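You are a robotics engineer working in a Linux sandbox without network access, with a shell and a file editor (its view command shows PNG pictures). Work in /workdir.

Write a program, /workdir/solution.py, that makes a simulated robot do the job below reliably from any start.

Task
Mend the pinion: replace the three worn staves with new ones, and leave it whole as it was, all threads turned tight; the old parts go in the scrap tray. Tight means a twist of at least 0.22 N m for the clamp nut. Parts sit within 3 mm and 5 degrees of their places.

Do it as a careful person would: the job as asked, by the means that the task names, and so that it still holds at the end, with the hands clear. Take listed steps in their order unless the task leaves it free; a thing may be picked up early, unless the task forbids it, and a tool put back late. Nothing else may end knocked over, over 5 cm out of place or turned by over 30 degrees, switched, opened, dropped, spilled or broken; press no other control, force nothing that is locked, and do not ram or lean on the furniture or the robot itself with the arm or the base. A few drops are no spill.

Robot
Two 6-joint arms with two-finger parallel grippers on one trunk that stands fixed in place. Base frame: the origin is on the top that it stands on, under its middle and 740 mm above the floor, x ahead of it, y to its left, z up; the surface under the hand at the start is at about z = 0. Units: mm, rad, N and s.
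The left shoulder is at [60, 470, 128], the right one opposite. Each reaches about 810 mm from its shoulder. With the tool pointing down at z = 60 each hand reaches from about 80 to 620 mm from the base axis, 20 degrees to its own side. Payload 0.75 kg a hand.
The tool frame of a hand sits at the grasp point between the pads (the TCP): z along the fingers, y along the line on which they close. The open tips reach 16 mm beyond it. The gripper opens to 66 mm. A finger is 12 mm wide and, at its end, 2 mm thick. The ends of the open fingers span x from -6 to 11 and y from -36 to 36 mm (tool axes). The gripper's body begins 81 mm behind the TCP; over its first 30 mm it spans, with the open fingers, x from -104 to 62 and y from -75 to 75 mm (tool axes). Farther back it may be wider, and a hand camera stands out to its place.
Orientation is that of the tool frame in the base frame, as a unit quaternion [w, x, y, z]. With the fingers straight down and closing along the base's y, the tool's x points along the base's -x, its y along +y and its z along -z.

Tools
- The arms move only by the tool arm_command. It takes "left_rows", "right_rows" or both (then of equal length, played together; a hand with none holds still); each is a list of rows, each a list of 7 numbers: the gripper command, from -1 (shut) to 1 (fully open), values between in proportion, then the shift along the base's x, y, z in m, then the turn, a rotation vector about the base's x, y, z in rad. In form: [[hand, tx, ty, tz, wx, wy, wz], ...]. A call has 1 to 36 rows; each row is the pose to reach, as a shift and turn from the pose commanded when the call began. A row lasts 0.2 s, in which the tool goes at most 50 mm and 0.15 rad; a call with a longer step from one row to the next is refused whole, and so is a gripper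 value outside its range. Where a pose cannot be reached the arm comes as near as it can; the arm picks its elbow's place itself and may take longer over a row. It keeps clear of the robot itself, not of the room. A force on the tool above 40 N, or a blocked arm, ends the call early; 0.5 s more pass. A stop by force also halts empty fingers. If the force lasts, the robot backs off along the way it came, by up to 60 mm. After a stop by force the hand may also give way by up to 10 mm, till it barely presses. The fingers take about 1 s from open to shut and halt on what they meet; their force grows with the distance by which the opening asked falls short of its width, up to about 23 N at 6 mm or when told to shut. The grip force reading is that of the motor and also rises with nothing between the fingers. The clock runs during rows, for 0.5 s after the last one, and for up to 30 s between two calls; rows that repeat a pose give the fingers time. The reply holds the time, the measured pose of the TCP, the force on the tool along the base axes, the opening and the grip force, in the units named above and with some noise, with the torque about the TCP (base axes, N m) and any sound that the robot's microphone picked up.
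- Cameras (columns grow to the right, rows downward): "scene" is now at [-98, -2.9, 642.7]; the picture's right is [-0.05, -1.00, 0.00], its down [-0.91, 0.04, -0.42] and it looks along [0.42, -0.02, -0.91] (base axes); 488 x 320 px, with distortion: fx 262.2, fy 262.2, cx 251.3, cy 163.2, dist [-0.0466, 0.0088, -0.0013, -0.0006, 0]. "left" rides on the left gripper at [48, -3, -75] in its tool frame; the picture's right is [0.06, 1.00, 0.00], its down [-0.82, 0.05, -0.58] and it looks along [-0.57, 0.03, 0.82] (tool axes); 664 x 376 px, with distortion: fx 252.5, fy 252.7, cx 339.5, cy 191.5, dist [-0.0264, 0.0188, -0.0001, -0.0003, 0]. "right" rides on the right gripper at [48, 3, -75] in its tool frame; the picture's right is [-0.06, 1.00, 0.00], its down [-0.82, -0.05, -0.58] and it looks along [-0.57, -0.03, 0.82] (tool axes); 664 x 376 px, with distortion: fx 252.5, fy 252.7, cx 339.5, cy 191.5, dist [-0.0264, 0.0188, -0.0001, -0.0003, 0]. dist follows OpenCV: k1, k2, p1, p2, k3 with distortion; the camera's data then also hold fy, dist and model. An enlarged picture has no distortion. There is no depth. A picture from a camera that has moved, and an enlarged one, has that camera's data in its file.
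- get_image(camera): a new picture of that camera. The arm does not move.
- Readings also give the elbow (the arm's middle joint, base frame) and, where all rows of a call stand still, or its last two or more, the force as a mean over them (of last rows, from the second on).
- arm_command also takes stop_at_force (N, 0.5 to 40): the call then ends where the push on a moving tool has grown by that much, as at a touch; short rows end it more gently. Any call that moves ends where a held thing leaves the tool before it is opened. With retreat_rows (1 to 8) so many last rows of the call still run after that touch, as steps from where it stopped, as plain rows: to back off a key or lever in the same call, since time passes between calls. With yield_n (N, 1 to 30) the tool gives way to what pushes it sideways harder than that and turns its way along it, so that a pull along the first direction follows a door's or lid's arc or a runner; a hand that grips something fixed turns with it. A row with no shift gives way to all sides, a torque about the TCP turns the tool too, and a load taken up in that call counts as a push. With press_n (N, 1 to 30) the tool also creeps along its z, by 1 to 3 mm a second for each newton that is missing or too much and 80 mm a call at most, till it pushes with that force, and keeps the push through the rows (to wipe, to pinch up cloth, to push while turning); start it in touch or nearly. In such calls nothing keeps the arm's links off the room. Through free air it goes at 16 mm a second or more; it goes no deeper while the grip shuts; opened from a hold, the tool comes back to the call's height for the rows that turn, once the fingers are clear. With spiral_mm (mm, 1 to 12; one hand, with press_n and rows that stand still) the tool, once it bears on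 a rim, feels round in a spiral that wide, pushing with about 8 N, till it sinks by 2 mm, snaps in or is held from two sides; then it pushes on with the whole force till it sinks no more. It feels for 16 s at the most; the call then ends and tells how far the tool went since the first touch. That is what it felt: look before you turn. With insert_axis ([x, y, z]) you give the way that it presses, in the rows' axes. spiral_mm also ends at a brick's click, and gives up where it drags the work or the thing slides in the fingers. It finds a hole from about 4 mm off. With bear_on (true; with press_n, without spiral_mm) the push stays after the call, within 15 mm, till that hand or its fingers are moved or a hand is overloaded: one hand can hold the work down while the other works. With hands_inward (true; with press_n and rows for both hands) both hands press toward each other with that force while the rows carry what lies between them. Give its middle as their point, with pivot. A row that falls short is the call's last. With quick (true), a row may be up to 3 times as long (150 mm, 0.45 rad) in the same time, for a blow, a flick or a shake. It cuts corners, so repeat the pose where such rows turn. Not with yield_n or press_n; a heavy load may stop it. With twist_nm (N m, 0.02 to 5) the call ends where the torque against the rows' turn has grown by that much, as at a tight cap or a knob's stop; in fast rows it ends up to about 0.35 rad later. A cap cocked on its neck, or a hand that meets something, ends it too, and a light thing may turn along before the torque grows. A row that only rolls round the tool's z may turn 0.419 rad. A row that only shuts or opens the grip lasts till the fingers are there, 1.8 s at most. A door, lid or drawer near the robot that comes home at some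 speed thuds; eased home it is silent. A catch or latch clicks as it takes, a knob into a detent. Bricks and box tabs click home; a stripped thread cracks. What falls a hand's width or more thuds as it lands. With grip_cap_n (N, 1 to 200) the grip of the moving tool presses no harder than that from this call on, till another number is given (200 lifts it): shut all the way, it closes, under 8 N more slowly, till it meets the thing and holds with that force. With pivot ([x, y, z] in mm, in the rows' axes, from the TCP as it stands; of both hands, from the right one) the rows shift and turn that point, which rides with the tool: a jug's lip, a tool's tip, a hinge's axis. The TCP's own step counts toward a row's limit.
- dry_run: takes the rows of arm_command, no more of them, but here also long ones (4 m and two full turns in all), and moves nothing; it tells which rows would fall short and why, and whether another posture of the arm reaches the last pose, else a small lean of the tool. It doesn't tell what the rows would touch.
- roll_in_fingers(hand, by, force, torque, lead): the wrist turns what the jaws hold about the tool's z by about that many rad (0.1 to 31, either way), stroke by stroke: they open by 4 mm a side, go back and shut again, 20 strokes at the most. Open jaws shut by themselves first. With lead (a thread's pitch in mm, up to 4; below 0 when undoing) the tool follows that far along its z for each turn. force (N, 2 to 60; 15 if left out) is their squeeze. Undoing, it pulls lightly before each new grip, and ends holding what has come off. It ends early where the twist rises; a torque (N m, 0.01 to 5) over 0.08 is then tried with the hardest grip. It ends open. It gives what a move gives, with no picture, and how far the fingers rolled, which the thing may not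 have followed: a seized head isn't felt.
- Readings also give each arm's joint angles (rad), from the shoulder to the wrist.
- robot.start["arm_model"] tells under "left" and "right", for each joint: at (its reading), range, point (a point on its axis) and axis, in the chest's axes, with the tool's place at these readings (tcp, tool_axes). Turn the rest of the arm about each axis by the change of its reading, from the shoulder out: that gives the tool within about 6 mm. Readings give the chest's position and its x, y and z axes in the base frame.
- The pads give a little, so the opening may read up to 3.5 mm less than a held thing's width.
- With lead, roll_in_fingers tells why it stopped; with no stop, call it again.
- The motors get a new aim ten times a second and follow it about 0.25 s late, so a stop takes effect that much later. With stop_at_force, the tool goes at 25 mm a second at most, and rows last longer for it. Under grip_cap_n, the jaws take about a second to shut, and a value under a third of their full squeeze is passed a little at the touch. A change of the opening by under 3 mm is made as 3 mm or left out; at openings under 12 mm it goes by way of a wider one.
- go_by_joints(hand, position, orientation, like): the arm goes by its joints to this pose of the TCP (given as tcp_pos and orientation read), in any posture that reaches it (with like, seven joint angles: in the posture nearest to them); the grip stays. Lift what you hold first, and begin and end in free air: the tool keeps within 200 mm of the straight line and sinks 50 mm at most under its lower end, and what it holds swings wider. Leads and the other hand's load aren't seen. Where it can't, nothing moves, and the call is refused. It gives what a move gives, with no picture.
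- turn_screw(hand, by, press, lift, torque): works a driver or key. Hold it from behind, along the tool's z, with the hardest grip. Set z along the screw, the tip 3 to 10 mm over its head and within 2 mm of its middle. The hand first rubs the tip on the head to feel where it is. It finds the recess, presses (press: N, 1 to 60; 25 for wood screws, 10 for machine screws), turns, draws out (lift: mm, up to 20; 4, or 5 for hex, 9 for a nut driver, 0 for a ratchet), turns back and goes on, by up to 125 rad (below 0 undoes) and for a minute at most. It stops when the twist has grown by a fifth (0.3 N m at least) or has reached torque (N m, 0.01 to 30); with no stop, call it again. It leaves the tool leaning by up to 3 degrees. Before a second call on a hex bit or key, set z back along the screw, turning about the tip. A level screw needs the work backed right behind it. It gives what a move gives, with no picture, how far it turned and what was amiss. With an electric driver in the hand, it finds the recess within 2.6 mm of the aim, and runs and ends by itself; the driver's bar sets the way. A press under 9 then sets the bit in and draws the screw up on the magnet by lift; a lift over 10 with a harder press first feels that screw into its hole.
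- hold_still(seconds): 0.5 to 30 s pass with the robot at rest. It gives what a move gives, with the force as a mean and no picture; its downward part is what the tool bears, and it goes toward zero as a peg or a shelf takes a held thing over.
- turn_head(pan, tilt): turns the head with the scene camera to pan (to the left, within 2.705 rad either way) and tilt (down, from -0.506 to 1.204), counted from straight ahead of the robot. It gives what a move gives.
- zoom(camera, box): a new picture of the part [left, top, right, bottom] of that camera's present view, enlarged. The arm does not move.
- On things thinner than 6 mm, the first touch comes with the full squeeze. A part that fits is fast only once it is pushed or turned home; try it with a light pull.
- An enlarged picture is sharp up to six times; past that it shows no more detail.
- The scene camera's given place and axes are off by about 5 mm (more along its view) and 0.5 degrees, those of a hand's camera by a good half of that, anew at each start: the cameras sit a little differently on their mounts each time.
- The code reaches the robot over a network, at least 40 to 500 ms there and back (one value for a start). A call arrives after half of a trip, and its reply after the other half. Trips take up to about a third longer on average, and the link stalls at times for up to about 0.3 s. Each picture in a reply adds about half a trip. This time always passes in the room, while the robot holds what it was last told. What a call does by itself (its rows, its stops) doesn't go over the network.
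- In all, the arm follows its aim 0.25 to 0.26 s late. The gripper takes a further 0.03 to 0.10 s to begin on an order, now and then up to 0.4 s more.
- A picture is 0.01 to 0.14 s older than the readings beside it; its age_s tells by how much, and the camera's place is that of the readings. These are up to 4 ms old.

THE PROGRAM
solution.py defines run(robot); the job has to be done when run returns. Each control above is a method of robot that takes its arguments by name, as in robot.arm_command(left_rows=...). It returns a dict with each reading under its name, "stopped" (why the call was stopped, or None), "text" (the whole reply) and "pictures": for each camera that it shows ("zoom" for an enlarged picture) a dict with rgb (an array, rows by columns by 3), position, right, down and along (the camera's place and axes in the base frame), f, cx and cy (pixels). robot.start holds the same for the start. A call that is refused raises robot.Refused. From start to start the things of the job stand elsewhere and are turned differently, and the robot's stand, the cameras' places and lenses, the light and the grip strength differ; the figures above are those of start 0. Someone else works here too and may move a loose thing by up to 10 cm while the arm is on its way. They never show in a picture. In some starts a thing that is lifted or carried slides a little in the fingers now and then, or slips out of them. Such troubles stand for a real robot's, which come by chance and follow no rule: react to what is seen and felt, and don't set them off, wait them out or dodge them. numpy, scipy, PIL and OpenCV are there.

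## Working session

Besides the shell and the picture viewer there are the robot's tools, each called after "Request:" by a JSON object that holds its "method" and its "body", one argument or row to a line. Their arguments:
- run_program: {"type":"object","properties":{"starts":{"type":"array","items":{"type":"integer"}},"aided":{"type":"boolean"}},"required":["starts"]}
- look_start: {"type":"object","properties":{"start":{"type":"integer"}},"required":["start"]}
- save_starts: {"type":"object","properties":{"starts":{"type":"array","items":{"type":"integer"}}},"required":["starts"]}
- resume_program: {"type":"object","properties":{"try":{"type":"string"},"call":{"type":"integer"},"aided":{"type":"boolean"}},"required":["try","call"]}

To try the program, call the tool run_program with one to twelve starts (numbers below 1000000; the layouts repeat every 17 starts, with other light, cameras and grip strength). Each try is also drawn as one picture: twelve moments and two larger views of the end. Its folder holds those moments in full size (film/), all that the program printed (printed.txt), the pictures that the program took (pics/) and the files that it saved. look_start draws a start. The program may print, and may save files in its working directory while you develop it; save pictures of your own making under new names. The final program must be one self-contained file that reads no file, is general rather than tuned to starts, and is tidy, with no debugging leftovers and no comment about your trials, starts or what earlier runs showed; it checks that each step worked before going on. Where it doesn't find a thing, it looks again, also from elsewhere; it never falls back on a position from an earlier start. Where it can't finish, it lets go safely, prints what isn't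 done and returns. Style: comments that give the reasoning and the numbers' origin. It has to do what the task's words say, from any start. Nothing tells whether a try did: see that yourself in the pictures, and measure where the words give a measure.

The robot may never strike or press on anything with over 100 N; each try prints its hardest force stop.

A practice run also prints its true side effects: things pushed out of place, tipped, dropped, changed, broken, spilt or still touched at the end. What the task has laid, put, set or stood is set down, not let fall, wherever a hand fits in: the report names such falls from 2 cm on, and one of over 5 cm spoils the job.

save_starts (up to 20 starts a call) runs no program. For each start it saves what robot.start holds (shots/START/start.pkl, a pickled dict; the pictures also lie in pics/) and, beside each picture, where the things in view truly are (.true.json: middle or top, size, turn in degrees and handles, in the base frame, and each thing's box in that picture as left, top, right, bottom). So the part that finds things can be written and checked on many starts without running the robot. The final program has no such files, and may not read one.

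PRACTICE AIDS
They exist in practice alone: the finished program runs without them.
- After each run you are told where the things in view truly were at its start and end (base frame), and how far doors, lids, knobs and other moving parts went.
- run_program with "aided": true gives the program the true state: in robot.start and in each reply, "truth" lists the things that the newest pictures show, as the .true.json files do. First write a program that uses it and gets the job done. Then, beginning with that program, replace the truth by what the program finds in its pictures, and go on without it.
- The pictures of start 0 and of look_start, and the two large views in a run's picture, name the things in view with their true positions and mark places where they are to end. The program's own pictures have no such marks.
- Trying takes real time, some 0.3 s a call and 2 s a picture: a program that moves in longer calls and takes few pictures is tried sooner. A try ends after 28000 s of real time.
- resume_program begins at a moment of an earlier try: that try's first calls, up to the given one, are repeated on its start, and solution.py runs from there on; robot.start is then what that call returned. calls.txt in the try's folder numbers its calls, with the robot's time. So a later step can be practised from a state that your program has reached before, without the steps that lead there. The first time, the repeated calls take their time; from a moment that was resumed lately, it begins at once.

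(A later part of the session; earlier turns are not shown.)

```bash
cd /workdir && cat dev/src/60_staves.py
```

```text
# ---------------------------------------------------------------------------------------------------------------
# The staves

STAVE_HOLD = 79.0                       # the pads' height above its lower tip; any lower and they meet its neighbours
STAVE_WIDTH, STAVE_OPENING = 18.4, 26.0             # the opening as read with a stave, and that to get round one
HOVER = 25.0                            # a stave is lined up this far above its seat
STANDING = [3, 3, 2, 0.01, 0.01, 0.001]             # the doubt about a stave that stands in a hole,
FALLEN = [4, 4, 5, 0.15, 0.15, 0.15]                # and about one that has left the fingers
MAST = [(ORIGIN, 55, 0, 70)] + [(ORIGIN, 26, z, z + 50) for z in range(70, 400, 50)]   # it is as grey as a worn stave
STEEPEST = -1.15                        # a stave gripped with more lean than this can't be stood in the rack


def stave_grip(foot, axes, side, lean):
    """The hand's pose on a stave that has this lower tip and these axes; `side` and `lean` count in the stave's."""
    return with_point_at(foot + STAVE_HOLD * axes[:, 2], axes @ hand_axes(side, lean), PADS)


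def lean_on(axis):
    """The hand's lean on a stave whose axis points that way in the tool frame."""
    return np.arctan2(-axis[0], -axis[2])


def hide_posts(view, posts, pos=ORIGIN, rot=LEVEL):
    for foot, radius, low, high in posts:
        view.hide(pos + np.vstack([ring(at_height(foot, z), radius + 1, 12) for z in (low, high)]) @ rot.T)


def stands_at(view, foot):
    """Whether a stave stands in the hole where its lower tip would be at `foot`."""
    fit = locate(view, stave_shape, foot, LEVEL, [3, 3, 4, 0.05, 0.05, 0.001], 6)
    return fit.share > SEEN and np.linalg.norm(fit.pos - foot) < 4.5


def stave_like(view, place):
    """From 0 to 1 for each pixel: less red than the bench, neither dark nor the rack's dull green, and narrow."""
    logs, clear = np.log(view.soft), view.clear > 0.5
    redness = logs[..., 0] - logs[..., 1]
    red, green, blue = (logs - np.median(logs[clear & (redness > np.median(redness[clear]))], 0)).transpose(2, 0, 1)
    # Against the bench a new stave has 0.13 to 0.45 more green than red, and a worn one 0.3; the rack is dimmer.
    like = np.clip((green - red - 0.08) / 0.1, 0, 1) * (red > np.where(1.6 * green - 0.6 * blue - red > 0.18, -0.05, -0.6))
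    spot = cv2.getStructuringElement(cv2.MORPH_ELLIPSE, (int(40 * view.scale(place)),) * 2)
    return cv2.morphologyEx(cv2.GaussianBlur(like.astype(np.float32), (0, 0), 1), cv2.MORPH_TOPHAT, spot)


def loose_stave(views, place):
    """The Fit, about its middle, of a stave that lies any way within 100 mm of the place; None if there is none."""
    votes = [cv2.GaussianBlur((2.5 * stave_like(view, place) - 1.5) * view.clear, (0, 0), 4) for view in views]

    def support(points):
        """1 for each view that has a stave's colour there, -1.5 for each that has another."""
        return sum(sample(vote, view.pixels(points)) for vote, view in zip(votes, views))
    steps, rises = np.arange(-100, 101, 4), (np.arange(300) + 0.5) / 300
    points = at_height(place, 0) + box(steps, steps, range(10, 110, 4))
    middles = points[np.argsort(-support(points))[:500]]
    axes = np.array([np.sqrt(1 - z * z) * heading(2.4 * i) + z * Z for i, z in enumerate(rises)])   # an even spiral
    scores, fits = support(middles[:, None, None] + axes[:, None] * np.linspace(-46, 46, 9)[:, None]).mean(2), []
    while scores.max() > 1.1 and len(fits) < 12:
        i, j = np.unravel_index(scores.argmax(), scores.shape)
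        # A shoulder is easily taken for a tip, so each line is tried at three places along it.
        fits += [Fit(views, middle_shape, middles[i] + slide * axes[j], upright(axes[j]).T, FALLEN, 6)
                 for slide in (-7, 0, 7)]
        scores[np.ix_(np.linalg.norm(middles - middles[i], axis=1) < 10, np.abs(axes @ axes[j]) > 0.98)] = 0
    return max((fit for fit in fits if fit.share > SEEN), key=lambda fit: fit.count, default=None)


class Stand:
    """Something with holes for staves. `filled` holds the numbers of those that are taken.

    In its own frame, `feet` are the places of the staves' lower tips, `edges` is its outline, `posts` are what else
    on it hides things, and `body` are points on its surface.
    """

    def __init__(self, name, feet, edges, posts, body):
        self.name, self.feet, self.edges, self.posts, self.body = name, feet, edges, posts, body
        self.filled = set(range(len(feet)))
        self.pos, self.rot = None, LEVEL

    def empty(self):
        return [] if self.pos is None else sorted(set(range(len(self.feet))) - self.filled)

    def foot(self, k, fit=None):
        return (fit or self).pos + (fit or self).rot @ self.feet[k]

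    def staves(self, without=None):
        return [post for k in self.filled - {without} for post in stave_posts(self.feet[k])]

    def points(self, without=None):
        if self.pos is None:
            return np.zeros((0, 3))
        return self.pos + np.vstack([self.body] + [post_points([post]) for post in self.staves(without)]) @ self.rot.T

    def shape(self, eye):
        edges = np.vstack([self.edges] + [stave_edges(foot, eye) if k in self.filled else
                                          arc_edge(foot + TENON_L * Z, HOLE_R - 0.1, -RED, 40)
                                          for k, foot in enumerate(self.feet)])
        return edges, in_shadow_of(self.posts + self.staves(), edges, eye)

    def see(self, view):
        fit = Fit([view], self.shape, self.pos, self.rot, [1.5, 1.5, 2, 0.01, 0.01, 0.02], 4)
        if fit.share < SEEN:
            raise Mishap(f'the {self.name} does not look as it should')
        return fit


def open_pinion(pos, rot):
    """The lower disc on its plate, with the square arbor, its taper and the stud."""
    body = np.vstack([post_points([(ORIGIN, 5.0, 150.0, STUD_Z), (ORIGIN, DISC_R + 1, 0.0, SEAT_Z)]),
                      box((-11, 0, 11), (-11, 0, 11), range(143, 40, -8)), box((-8.5, 0, 8.5), (-8.5, 0, 8.5), [150])])
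    stand = Stand('opened pinion', [hole_place(k) + FOOT_Z * Z for k in range(8)],
                  arc_edge(SEAT_Z * Z, DISC_R, RED, 160), [(ORIGIN, 14.0, 0.0, 150.0), (ORIGIN, 5.0, 0.0, STUD_Z)], body)
    stand.pos, stand.rot = pos, rot
    return stand


def stave_rack():
    edges = oblong_edges(RACK_BAR, RACK_TOP_Z, ANY)
    return Stand('rack', [slot * RACK_PITCH * X + (RACK_TOP_Z - TENON_L) * Z for slot in (-1, 0, 1)], edges, [],
                 edges[:, 0])


class Staves:
    """Carries the worn staves from the opened pinion to the tray, and new ones from the rack to the pinion."""

    def __init__(self, bench):
        self.bench = bench
        self.cage, self.rack = open_pinion(bench.centre, bench.axes), stave_rack()
        self.tray, self.sound, self.scrapped = None, None, 0        # its place and yaw; the holes with good staves
        self.carrier = None     # while a stave is under way, the arm that holds it or held it last

    def find_worn(self):
        """The worn staves are the three greyest, by red over blue on their tops, which no shadow changes."""
        centre = self.bench.centre
        arm = self.bench.nearest(centre)
        for side in self.bench.facing(arm, centre) + np.array([0, 1.0, -1.0]):
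            view = self.bench.look_down(arm, centre + DISC_Z * Z, side, 190, 1.5)
            fit, warmth = self.cage.see(view), []
            for k in range(8):
                colours = view.colours(ring(self.cage.foot(k, fit) + (STAVE_L - TENON_L) * Z, 8))
                warmth.append(np.median(np.log(colours[:, 0] / colours[:, 2])) if len(colours) > 8 else np.nan)
            if np.isfinite(warmth).all() and np.argmax(np.diff(np.sort(warmth))) == 2:
                self.sound = set(np.argsort(warmth)[3:].tolist())
                return
        raise Trouble('three worn staves could not be told from the others')

    # Gripping

    def best_grip(self, arm, grips, *points):
        """The pinion and the rack count with the staves that they have now, so their points are given."""
        points = np.vstack([self.bench.obstacles('pinion', 'rack'), *points])
        return arm.best_of(grips, Room(points, STAVE_OPENING, 2 * STAVE_R))

    def grip_in_cage(self, arm, k, leans=np.arange(-10, 7) * 0.05):
        """The fingers close along the ring, give or take 25 degrees, with the camera outside it."""
        foot = self.cage.foot(k)
        return self.best_grip(arm, [(abs(skew) + 2.5 * abs(lean),
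                                     stave_grip(foot, LEVEL, bearing(foot - self.cage.pos) + skew, lean))
                                    for skew in np.arange(-4, 5) * 0.1 for lean in leans], self.cage.points(k))

    def grip_in_rack(self, arm, k, lean, changes=(0.0,)):
        """From any side, with that lean or at a cost with another."""
        foot = self.rack.foot(k)
        return self.best_grip(arm, [(0.5 * abs(skew) + 20 * abs(change),
                                     stave_grip(foot, LEVEL, self.bench.facing(arm, foot) + skew, lean + change))
                                    for skew in np.arange(-12, 13) * 0.25 for change in changes],
                              self.rack.points(k), self.cage.points())

    def take(self, arm, grip, foot, axes=LEVEL, doubt=STANDING):
        """Grip the stave that is at about that pose, and lift it clear."""
        if grip is None:
            raise Mishap(f'the {arm.side} hand finds no room at a stave')
        pos, rot = grip
        arm.opening = STAVE_OPENING
        self.bench.use(arm).travel(pos + 35 * way_out(rot), rot, CLEAR_Z)
        fit = locate(arm.look(foot + 70 * axes[:, 2], 2), stave_shape, foot, axes, doubt, 8)
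        if fit.share < SEEN:
            raise Mishap('the stave was not seen')
        pos = pos + fit.pos - foot + (fit.rot - axes)[:, 2] * STAVE_HOLD
        arm.place(pos + 32 * way_out(rot), rot, point=PADS)
        arm.lower(pos, rot)
        arm.seize(fit.pos, fit.rot, STAVE_WIDTH)
        self.carrier = arm

    def draw(self, arm, stand, k, grip):
        """Take a stave out of its hole."""
        self.take(arm, grip, stand.foot(k))
        stand.filled.discard(k)
        arm.lift(HOVER, 3)

    @staticmethod
    def see_held(arm, view):
        """Find how the stave lies in the hand, and mask it in the view."""
        arm.see_held(view, stave_shape)
        hide_posts(view, stave_posts(ORIGIN), *arm.in_base(*arm.held))

    # Putting down

    def insert(self, arm, stand, k, rot):
        """Stand the held stave in a hole, with the hand's axes about `rot`."""
        arm.travel(*arm.holding_at(stand.foot(k) + (HOVER + 10) * Z, rot), CARRY_Z)     # 10 in case it has slid
        view, lean = arm.look(stand.foot(k) + 60 * Z, 1.7), lean_on(arm.held[1][:, 2])
        self.see_held(arm, view)
        if abs(lean_on(arm.held[1][:, 2]) - lean) > 0.1:
            raise Mishap('the stave has swivelled in the fingers, which calls for another approach')
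        foot = stand.foot(k, stand.see(view))
        arm.place(*arm.holding_at(foot + (TENON_L + 7) * Z, rot), 0.7, arm.held[0], 6)
        for height in (3, -4):
            arm.glide(*arm.holding_at(foot + height * Z, rot), 2.5)
            if arm.lag()[2] > 3.5 - min(height, 0):
                arm.jiggle()
            if arm.lag()[2] > 4.5 - min(height, 0):
                raise Mishap(f'the stave does not go into its hole in the {stand.name}')
        arm.ease()
        arm.see_held(arm.look(foot + 60 * Z, 1.7), stave_shape)
        if np.linalg.norm(arm.in_base(*arm.held)[0] - foot) > 6:
            raise Mishap(f'the stave has missed its hole in the {stand.name}')
        arm.fingers(STAVE_OPENING)
        arm.lift(35, 5)
        if not stands_at(arm.look(foot + 70 * Z, 2), foot):
            raise Mishap(f'the stave does not stand in its hole in the {stand.name}')
        stand.filled.add(k)
        self.carrier = None

    def laying(self, arm, middle, side):
        """The poses that lay the held stave down along `side`, or None if the hand has no room for them.

        With the stave's tip on the floor the hand sinks in an arc about that, and the stave swivels between the pads
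        until its middle is 10 mm from lying.
        """
        length, lean = np.linalg.norm(arm.held[0] - PADS), lean_on(arm.held[1][:, 2])
        tip, tilt = middle - heading(side) * 46 + 3 * Z, np.clip(-lean, 0.4, 1.45)
        poses = [with_point_at(tip + length * (np.cos(a) * Z + np.sin(a) * heading(side)), hand_axes(side, b), PADS)
                 for a, b in np.linspace((tilt, lean + tilt), (max(tilt, 1.22), 0.15), 5)]
        room = Room(self.bench.obstacles())
        return poses if all(arm.reaches(*pose) and room.at(*pose) > 15 for pose in poses) else None

    @staticmethod
    def lay(arm, poses):
        pos, rot = poses[0]
        arm.travel(pos + 45 * Z, rot, 200)
        for pose in poses:
            arm.glide(*pose, 5)
        arm.fingers(32)
        arm.lift(50)

    # A stave that has left the fingers

    def see_fallen(self, place):
        """Look round a place for a stave that is neither in a known hole nor in the tray."""
        views = []
        for view in self.bench.look_round(at_height(place, 70 if gap(place, self.cage.pos) < DISC_R else 30)):
            for stand in (self.cage, self.rack):
                hide_posts(view, stand.posts + stand.staves(), stand.pos, stand.rot)
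            hide_posts(view, MAST)
            if self.tray:
                view.hide(self.tray[0] + box((-0.5, 0.5), (-0.5, 0.5), (0, 1)) * (*TRAY, TRAY_RIM_Z) @ turn(self.tray[1] * Z).T)
            views.append(view)
            # Only the pinion can hide a stave from three sides.
            if len(views) >= 3 and ((fit := loose_stave(views, place)) or gap(place, self.cage.pos) > 110):
                return fit
        return loose_stave(views, place) if len(views) == 2 else None

    def fell_into_hole(self):
        """Whether the stave has dropped into the hole that it was over. If so, it is no longer under way."""
        arm = self.carrier
        for stand, k in [(stand, k) for stand in (self.cage, self.rack) for k in stand.empty()]:
            if gap(foot := stand.foot(k), arm.left_at) < 15:
                side = bearing(foot - stand.pos) if stand is self.cage else self.bench.facing(arm, foot)
                if stands_at(self.bench.look_down(arm, foot + 70 * Z, side, 150, 2), foot):
                    stand.filled.add(k)
                    self.carrier = None
        return not self.carrier

    def find_fallen(self):
        """The middle and the axis of the stave that is under way; None if it is nowhere to be seen."""
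        bench = self.bench
        if self.rack.pos is None:       # or the staves in it might be taken for the fallen one
            self.find_rack()
            self.see_rack(bench.nearest(self.rack.pos))
        for places in (bench.likely_places('stave', self.carrier.left_at, Plan.pale_strips, block(80, 16, 16), 65, 10),
                       bench.nooks()):
            for place in places:
                if fit := self.see_fallen(place):
                    return fit.pos, fit.rot[:, 2]
        return None

    def grip_fallen(self, arm, middle, axis, lean):
        """Near either end, with as little slant and as near to that lean as the things about it allow."""
        grips = []
        for up in (axis, -axis):
            for side in bearing(up) + np.arange(24) * np.pi / 12:
                for own in np.arange(-15, 4) * 0.1:
                    pos, rot = stave_grip(middle - STAVE_L / 2 * up, upright(up).T, side, own)
                    slant = tilt_of(-rot[:, 2])
                    # Close to the bench both fingertips must be level.
                    if slant < SLANT + 0.05 and up[2] > -0.3 and (pos[2] > 25 or abs(rot[2, 1]) < 0.1):
                        grips.append((slant + 2 * abs(own - lean), (pos, rot)))
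        return self.best_grip(arm, grips, self.cage.points(), self.rack.points())

    def pick_up(self, arm, lean, middle, axis):
        """Take up a fallen stave, with this arm if it can."""
        for helper in sorted(self.bench.arms, key=lambda other: other is not arm):
            if grip := self.grip_fallen(helper, middle, axis, lean):
                up = axis * np.sign((grip[0] - middle) @ axis)
                self.take(helper, grip, middle - STAVE_L / 2 * up, upright(up).T, FALLEN)
                helper.lift(HOVER, 3)
                return
        raise Trouble('neither hand can get at a stave that has fallen')

    def hand_to(self, arm):
        """If the wrong hand has the stave, or has it badly, lay it on the bench for this arm to take anew."""
        if self.carrier is arm and lean_on(arm.held[1][:, 2]) > STEEPEST and arm.mishaps < 5:
            return
        for spot in self.bench.free_spots(arm, 55):
            side = self.bench.facing(arm, spot)
            if arm.reaches(spot + 40 * Z + 30 * heading(side), hand_axes(side, 0.55)):
                if poses := self.laying(self.carrier, spot, side) or self.laying(self.carrier, spot, side + np.pi):
                    self.lay(self.bench.use(self.carrier), poses)
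                    raise Mishap('the stave had to be laid down')
        raise Trouble('there is no place to pass a stave from hand to hand')

    # Out

    def see_tray(self, arm):
        """Check that the tray is where it was, and find its exact place."""
        place, yaw = self.tray
        side = self.bench.facing(arm, place)        # from this far, all four sides of it show beyond the fingers
        view = self.bench.look_down(arm, place + TRAY_RIM_Z * Z - 45 * heading(side), side, 380, height=CARRY_Z)
        if arm.held:
            self.see_held(arm, view)
        fit = locate(view, tray_shape, place, turn(yaw * Z), [4, 4, 2, 0.01, 0.01, 0.1], 15, np.radians([-5, 0, 5]))
        if fit.share < 0.75:            # two of its four sides can be met by chance
            self.tray = None
            raise Mishap('the tray is not where it was')
        self.tray = fit.pos, yaw_of(fit.rot)
        self.bench.note('tray', fit.pos, fit.rot)

    def into_tray(self, arm):
        """The poses for laying the held stave in the next of three lanes, which all run one way if they can."""
        (place, yaw), ways = self.tray, []
        # The wrist leans toward the robot rather than toward whatever stands behind the tray.
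        for quarter in sorted(range(4), key=lambda i: np.cos(yaw + i * np.pi / 2) + 0.6 * (i % 2)):
            across = 45 * heading(yaw) if quarter % 2 else 31 * heading(yaw + np.pi / 2)
            ways.append([self.laying(arm, place + lane * across + TRAY_FLOOR_Z * Z, yaw + quarter * np.pi / 2)
                         for lane in (-1, 1, 0)])
        lanes = min(ways, key=lambda lanes: lanes.count(None))
        if lanes.count(None) == 3:
            raise Trouble('the hand finds no room over the tray')
        return lanes[self.scrapped] or next(poses for poses in lanes if poses)

    def scrap(self):
        """Bring one more worn stave into the tray."""
        self.tray = self.tray or self.bench.find_oblong('tray')
        arm = self.bench.nearest(self.tray[0])
        if self.carrier and not self.carrier.held and not self.fell_into_hole():
            if found := self.find_fallen():
                self.pick_up(arm, 0.0, *found)
            elif gap(self.carrier.left_at, self.tray[0]) < 170:     # let go by the tray and nowhere outside it
                self.carrier, self.scrapped = None, self.scrapped + 1
                return
            else:
                raise Trouble('a worn stave has slipped from the fingers and was not found')
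        if not self.carrier:
            k = min(self.cage.filled - self.sound)
            self.draw(arm, self.cage, k, self.grip_in_cage(arm, k))
        self.hand_to(arm)
        self.see_tray(arm)
        self.lay(arm, self.into_tray(arm))
        self.see_tray(arm)              # held to the last and let go inside it, the stave can be nowhere else
        self.carrier, self.scrapped = None, self.scrapped + 1

    # In

    def find_rack(self):
        """Its yaw is kept near the last one, so that its holes keep their numbers."""
        self.rack.pos, yaw = self.bench.find_oblong('rack')
        self.rack.rot = turn(wrap(yaw - yaw_of(self.rack.rot), np.pi) * Z) @ self.rack.rot

    def see_rack(self, arm):
        rack = self.rack
        side = self.bench.facing(arm, rack.pos)
        side += wrap(yaw_of(rack.rot) + np.pi / 2 - side, np.pi)        # its length across the picture
        view = self.bench.look_down(arm, rack.pos + 50 * Z - 20 * heading(side), side, 260, 1.5,
                                    CARRY_Z if arm.held else CLEAR_Z)
        if arm.held:
            self.see_held(arm, view)
        fit = locate(view, rack.shape, rack.pos, rack.rot, [3, 3, 3, 0.01, 0.01, 0.1], 20, np.radians([-5, 0, 5]))
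        if fit.share < 0.68:            # shifted by one hole, over half of it would still fit
            rack.pos = None
            raise Mishap('the rack is not where it was')
        rack.pos, rack.rot = fit.pos, fit.rot
        self.bench.note('rack', fit.pos, fit.rot)

    def renew(self, count):
        """Bring the number of staves in the pinion up to `count`."""
        if self.rack.pos is None:
            self.find_rack()
        arm, k = self.bench.nearest(self.rack.pos), min(self.cage.empty())
        if not (grip := self.grip_in_cage(arm, k)):
            raise Trouble(f'the {arm.side} hand finds no room at a hole')
        lean = lean_on(grip[1][2])
        if self.carrier and not self.carrier.held and not self.fell_into_hole():
            if not (found := self.find_fallen()):
                raise Trouble('a new stave has slipped from the fingers and was not found')
            self.pick_up(arm, lean, *found)
        if len(self.cage.filled) == count:
            return
        if not self.carrier:
            self.see_rack(arm)
            slot = min(self.rack.filled)
            self.draw(arm, self.rack, slot, self.grip_in_rack(arm, slot, lean, np.arange(-4, 5) * 0.05))
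        self.hand_to(arm)
        lean = lean_on(arm.held[1][:, 2])
        if arm.mishaps < 3 and (grip := self.grip_in_cage(arm, k, lean + np.array([-0.04, 0, 0.04]))):
            self.insert(arm, self.cage, k, grip[1])
            return
        self.see_rack(arm)
        for slot in self.rack.empty():
            if grip := self.grip_in_rack(arm, slot, lean):
                self.insert(arm, self.rack, slot, grip[1])
                raise Mishap('the stave had to be stood in the rack for a better grip')
        raise Trouble('a new stave is held so that it can be stood nowhere')
```

```bash
cd /workdir && grep -n '' runs/042_start39/say.txt | awk -F: '{print}' | sed -n '/\[24[3-9] /,/\[256 /p' | cut -c1-190 | head -40; echo ......; sed -n '/^\[290 /,/^\[335 /p' runs/042_start39/say.txt | cut -c1-170
```

```text
260:[243 614s]   l.travel (1) insert pos [200.1 -17.3 148. ] lag [-1.2 -1.2 -1.7] w 18.60 tz -0.04 
261:[244 614s] FIT see_held<_g [2.94 0.68 8.11] moved [-1.01  0.68 -7.88] [-0.36  0.08  0.02] share 0.91 n 67
262:[244 614s] HELD [ 7.71  1.18 86.42] [ 0.54 -3.25  0.  ]
263:[244 614s] FIT see<insert [247.89 -16.2   -1.13] moved [-0.03  0.78 -1.13] [0.26 0.07 0.18] share 0.87 n 159
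264:[248 623s]   l.place (4) insert pos [200.2 -16.4 130.9] lag [-0.2 -0.   0.1] w 18.60 tz -0.02 
265:[249 625s]   l.glide (1) insert pos [201.6 -18.  123.5] lag [ 0.9 -1.7  6.9] w 18.60 tz -0.01 
266:[250 629s]   l.jiggle (1) insert pos [202.2 -20.1 123.5] lag [ 1.5 -3.8  6.9] w 18.60 tz 0.03 
267:[250 629s] !! Mishap the stave does not go into its hole in the opened pinion insert<renew
268:[252 633s]   l.glide (1) come_clear pos [201.8 -19.5 146.9] lag [ 1.1 -3.2  0.2] w 18.60 tz -0.05 
269:[252 633s] GRIP best_grip<grip_in_cage left [201.02 -16.42 115.16] side 179.32 lean 2.86 room 2.56
270:[252 633s] GRIP best_grip<grip_in_cage left [200.96 -16.42 115.19] side 179.32 lean 3.25 room 2.61
271:[253 637s]   l.travel (1) insert pos [202.  -18.1 149.2] lag [ 1.3 -1.3 -0.5] w 18.60 tz -0.04 
272:[254 637s] FIT see_held<_g [ 3.48 -0.04  7.89] moved [-0.47 -0.04 -8.09] [-0.39  0.54  0.  ] share 0.89 n 66
273:[254 637s] HELD [ 8.42  1.67 86.26] [ 0.93 -3.79  0.  ]
274:[254 637s] FIT see<insert [247.69 -15.86  -0.64] moved [-0.23  1.12 -0.64] [0.28 0.18 0.17] share 0.89 n 174
275:[256 642s]   l.place (2) insert pos [200.3 -15.7 131.9] lag [-0.1  0.1  0.3] w 18.60 tz 0.02 
......
[290 720s]   r.travel (1) look_down pos [  77.3 -190.1  129. ] lag [-1.2 -1.1  1. ] w 65.90 tz 0.11 
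[291 720s] FIT see_disc<find_disc [  87.83 -179.77   -0.44] moved [ 0.11  0.22 -0.44] [ 0.02  0.24 14.15] share 0.92 n 307
[291 720s] GRIP pick_up<take_disc right [  90.49 -177.32   35.55] side -135.85 lean -0.18 room 46.89
[292 724s]   r.travel (1) come_down pos [  89.6 -177.5   64.9] lag [-0.9 -0.1 -0.6] w 65.90 tz -0.04 
[293 726s]   r.place (1) come_down pos [  91.  -177.9   63.3] lag [0. 0. 0.] w 65.90 tz 0.01 
[294 728s]   r.lower (1) come_down pos [  90.1 -175.2   35.8] lag [-0.3  2.1  0.3] w 65.90 tz 0.04 
[295 731s]   r.fingers 0 (1) seize pos [  90.9 -176.    36. ] lag [0.4 1.3 0.5] w 40.80 tz 0.11 
[296 734s]   r.lift 20 (1) pick_up pos [  90.6 -177.7   54.1] lag [ 0.1 -0.3 -1.4] w 40.80 tz 0.05 
[297 736s] STOPPED arm_command stopped in row 4 (right hand): the held thing left the tool; the commanded pose is now the measured one
[297 736s] TEXT arm_command ['stopped in row 4 (right hand): the held thing left the tool; the commanded pose is now the measured one']
[297 736s] !! Mishap the right arm was stopped: stopped in row 4 (right hand): the held thing left the tool; the commanded pose is now the measured one play<follow
[299 739s]   r.fingers 26.00 (1) come_clear pos [  90.4 -177.7  142.7] lag [0.3 2.7 6.6] w 25.90 tz 0.00 
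[300 742s]   r.glide (1) come_clear pos [  90.  -177.1  172.6] lag [-0.1  3.3  6.5] w 25.90 tz -0.05 
[303 746s]   r.travel (3) look_down pos [  78.8 -190.8  127.3] lag [ 0.2 -2.  -0.3] w 65.90 tz 0.00 
[304 746s] FIT see_disc<find_disc [  85.49 -182.11   -0.41] moved [-2.33 -2.34  0.03] [ 0.08  0.05 10.51] share 0.92 n 293
[304 746s] GRIP pick_up<take_disc right [  88.19 -179.88   35.59] side -139.49 lean 0.01 room 49.80
[305 750s]   r.travel (1) come_down pos [  89.4 -180.1   66.9] lag [ 1.2 -0.2  1.3] w 65.90 tz -0.03 
[306 752s]   r.place (1) come_down pos [  89.  -180.1   63.1] lag [0. 0. 0.] w 65.90 tz 0.03 
[307 755s]   r.lower (1) come_down pos [  87.1 -179.2   37.2] lag [-1.1  0.7  1.6] w 65.90 tz 0.06 
[308 758s]   r.fingers 0 (1) seize pos [  86.9 -179.1   37.3] lag [-1.3  0.8  1.7] w 0.00 tz 0.10 
[308 758s] !! Mishap the fingers shut to 0 mm, not to 41 seize<pick_up
[310 761s]   r.fingers 26.00 (1) come_clear pos [  87.  -179.1   37.4] lag [-1.2  0.8  1.8] w 25.90 tz 0.11 
[311 764s]   r.glide (1) come_clear pos [  87.  -180.2   66.2] lag [-1.2 -0.3  0.7] w 25.90 tz 0.11 
[312 767s]   r.travel (1) look_down pos [  74.9 -192.3  127.8] lag [-1.5 -1.1  0.2] w 65.90 tz 0.04 
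[313 767s] FIT see_disc<find_disc [  97.59 -178.16   -1.56] moved [12.1   3.94 -1.15] [ 0.61 -1.54  9.87] share 0.22 n 71
[314 773s]   r.travel (1) use pos [ 288.1 -399.6  320.5] lag [-1.9  0.4  0.5] w 65.90 tz 0.02 
[315 773s] LEAFLET [ 539.38 -200.48   11.83] 0.99
[316 780s]   r.travel (1) look_down pos [  70.1 -120.8  127.7] lag [-3.  -0.5 -0.3] w 65.90 tz -0.07 
[317 780s] FIT see_disc<find_disc [  84.48 -109.21   -0.2 ] moved [ 2.48  1.79 -0.2 ] [ 0.2  -0.04 10.52] share 0.93 n 306
[317 780s] GRIP pick_up<take_disc right [  87.76 -110.5    35.79] side 160.52 lean -0.05 room 12.22
[319 789s]   r.travel (2) come_down pos [  86.  -110.5   67.1] lag [-1.7  0.1  1.3] w 65.90 tz -0.07 
[320 791s]   r.place (1) come_down pos [  86.9 -110.6   63.9] lag [0. 0. 0.] w 65.90 tz 0.04 
[321 794s]   r.lower (1) come_down pos [  88.5 -109.6   36.2] lag [0.7 0.9 0.4] w 65.90 tz 0.04 
[322 797s]   r.fingers 0 (1) seize pos [  88.3 -109.4   36.2] lag [0.6 1.1 0.4] w 41.00 tz 0.01 
[323 800s]   r.lift 20 (1) pick_up pos [  88.9 -111.7   53.8] lag [ 1.1 -1.2 -2. ] w 41.00 tz 0.02 
[324 802s] STOPPED arm_command stopped in row 8 (right hand): the held thing left the tool; the commanded pose is now the measured one
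[324 802s] TEXT arm_command ['heard: thud', 'stopped in row 8 (right hand): the held thing left the tool; the commanded pose is now the measured one']
[324 802s] !! Mishap the right arm was stopped: stopped in row 8 (right hand): the held thing left the tool; the commanded pose is now the measured one play<follow
[326 806s]   r.fingers 26.00 (1) come_clear pos [  88.1 -111.2  228.6] lag [0.  0.6 8.7] w 25.90 tz -0.03 
[327 808s]   r.glide (1) come_clear pos [  88.4 -110.6  256.7] lag [0.3 1.2 6.8] w 25.90 tz -0.06 
[330 818s]   r.travel (3) look_down pos [  75.2 -118.   128.8] lag [-0.3  0.5  1. ] w 65.90 tz -0.05 
[331 818s] FIT see_disc<find_disc [  84.81 -107.44   -0.43] moved [ 0.34  1.77 -0.23] [ 0.1   0.08 16.05] share 0.92 n 301
[331 818s] GRIP pick_up<take_disc right [  88.27 -108.33   35.56] side 166.05 lean -0.11 room 10.19
[333 827s]   r.travel (2) come_down pos [  87.1 -107.8   65.9] lag [-1.1  0.6  0.4] w 65.90 tz 0.04 
[335 831s]   r.place (2) come_down pos [  88.1 -107.8   62.9] lag [-0.1  0.2 -0.3] w 65.90 tz -0.01 
```

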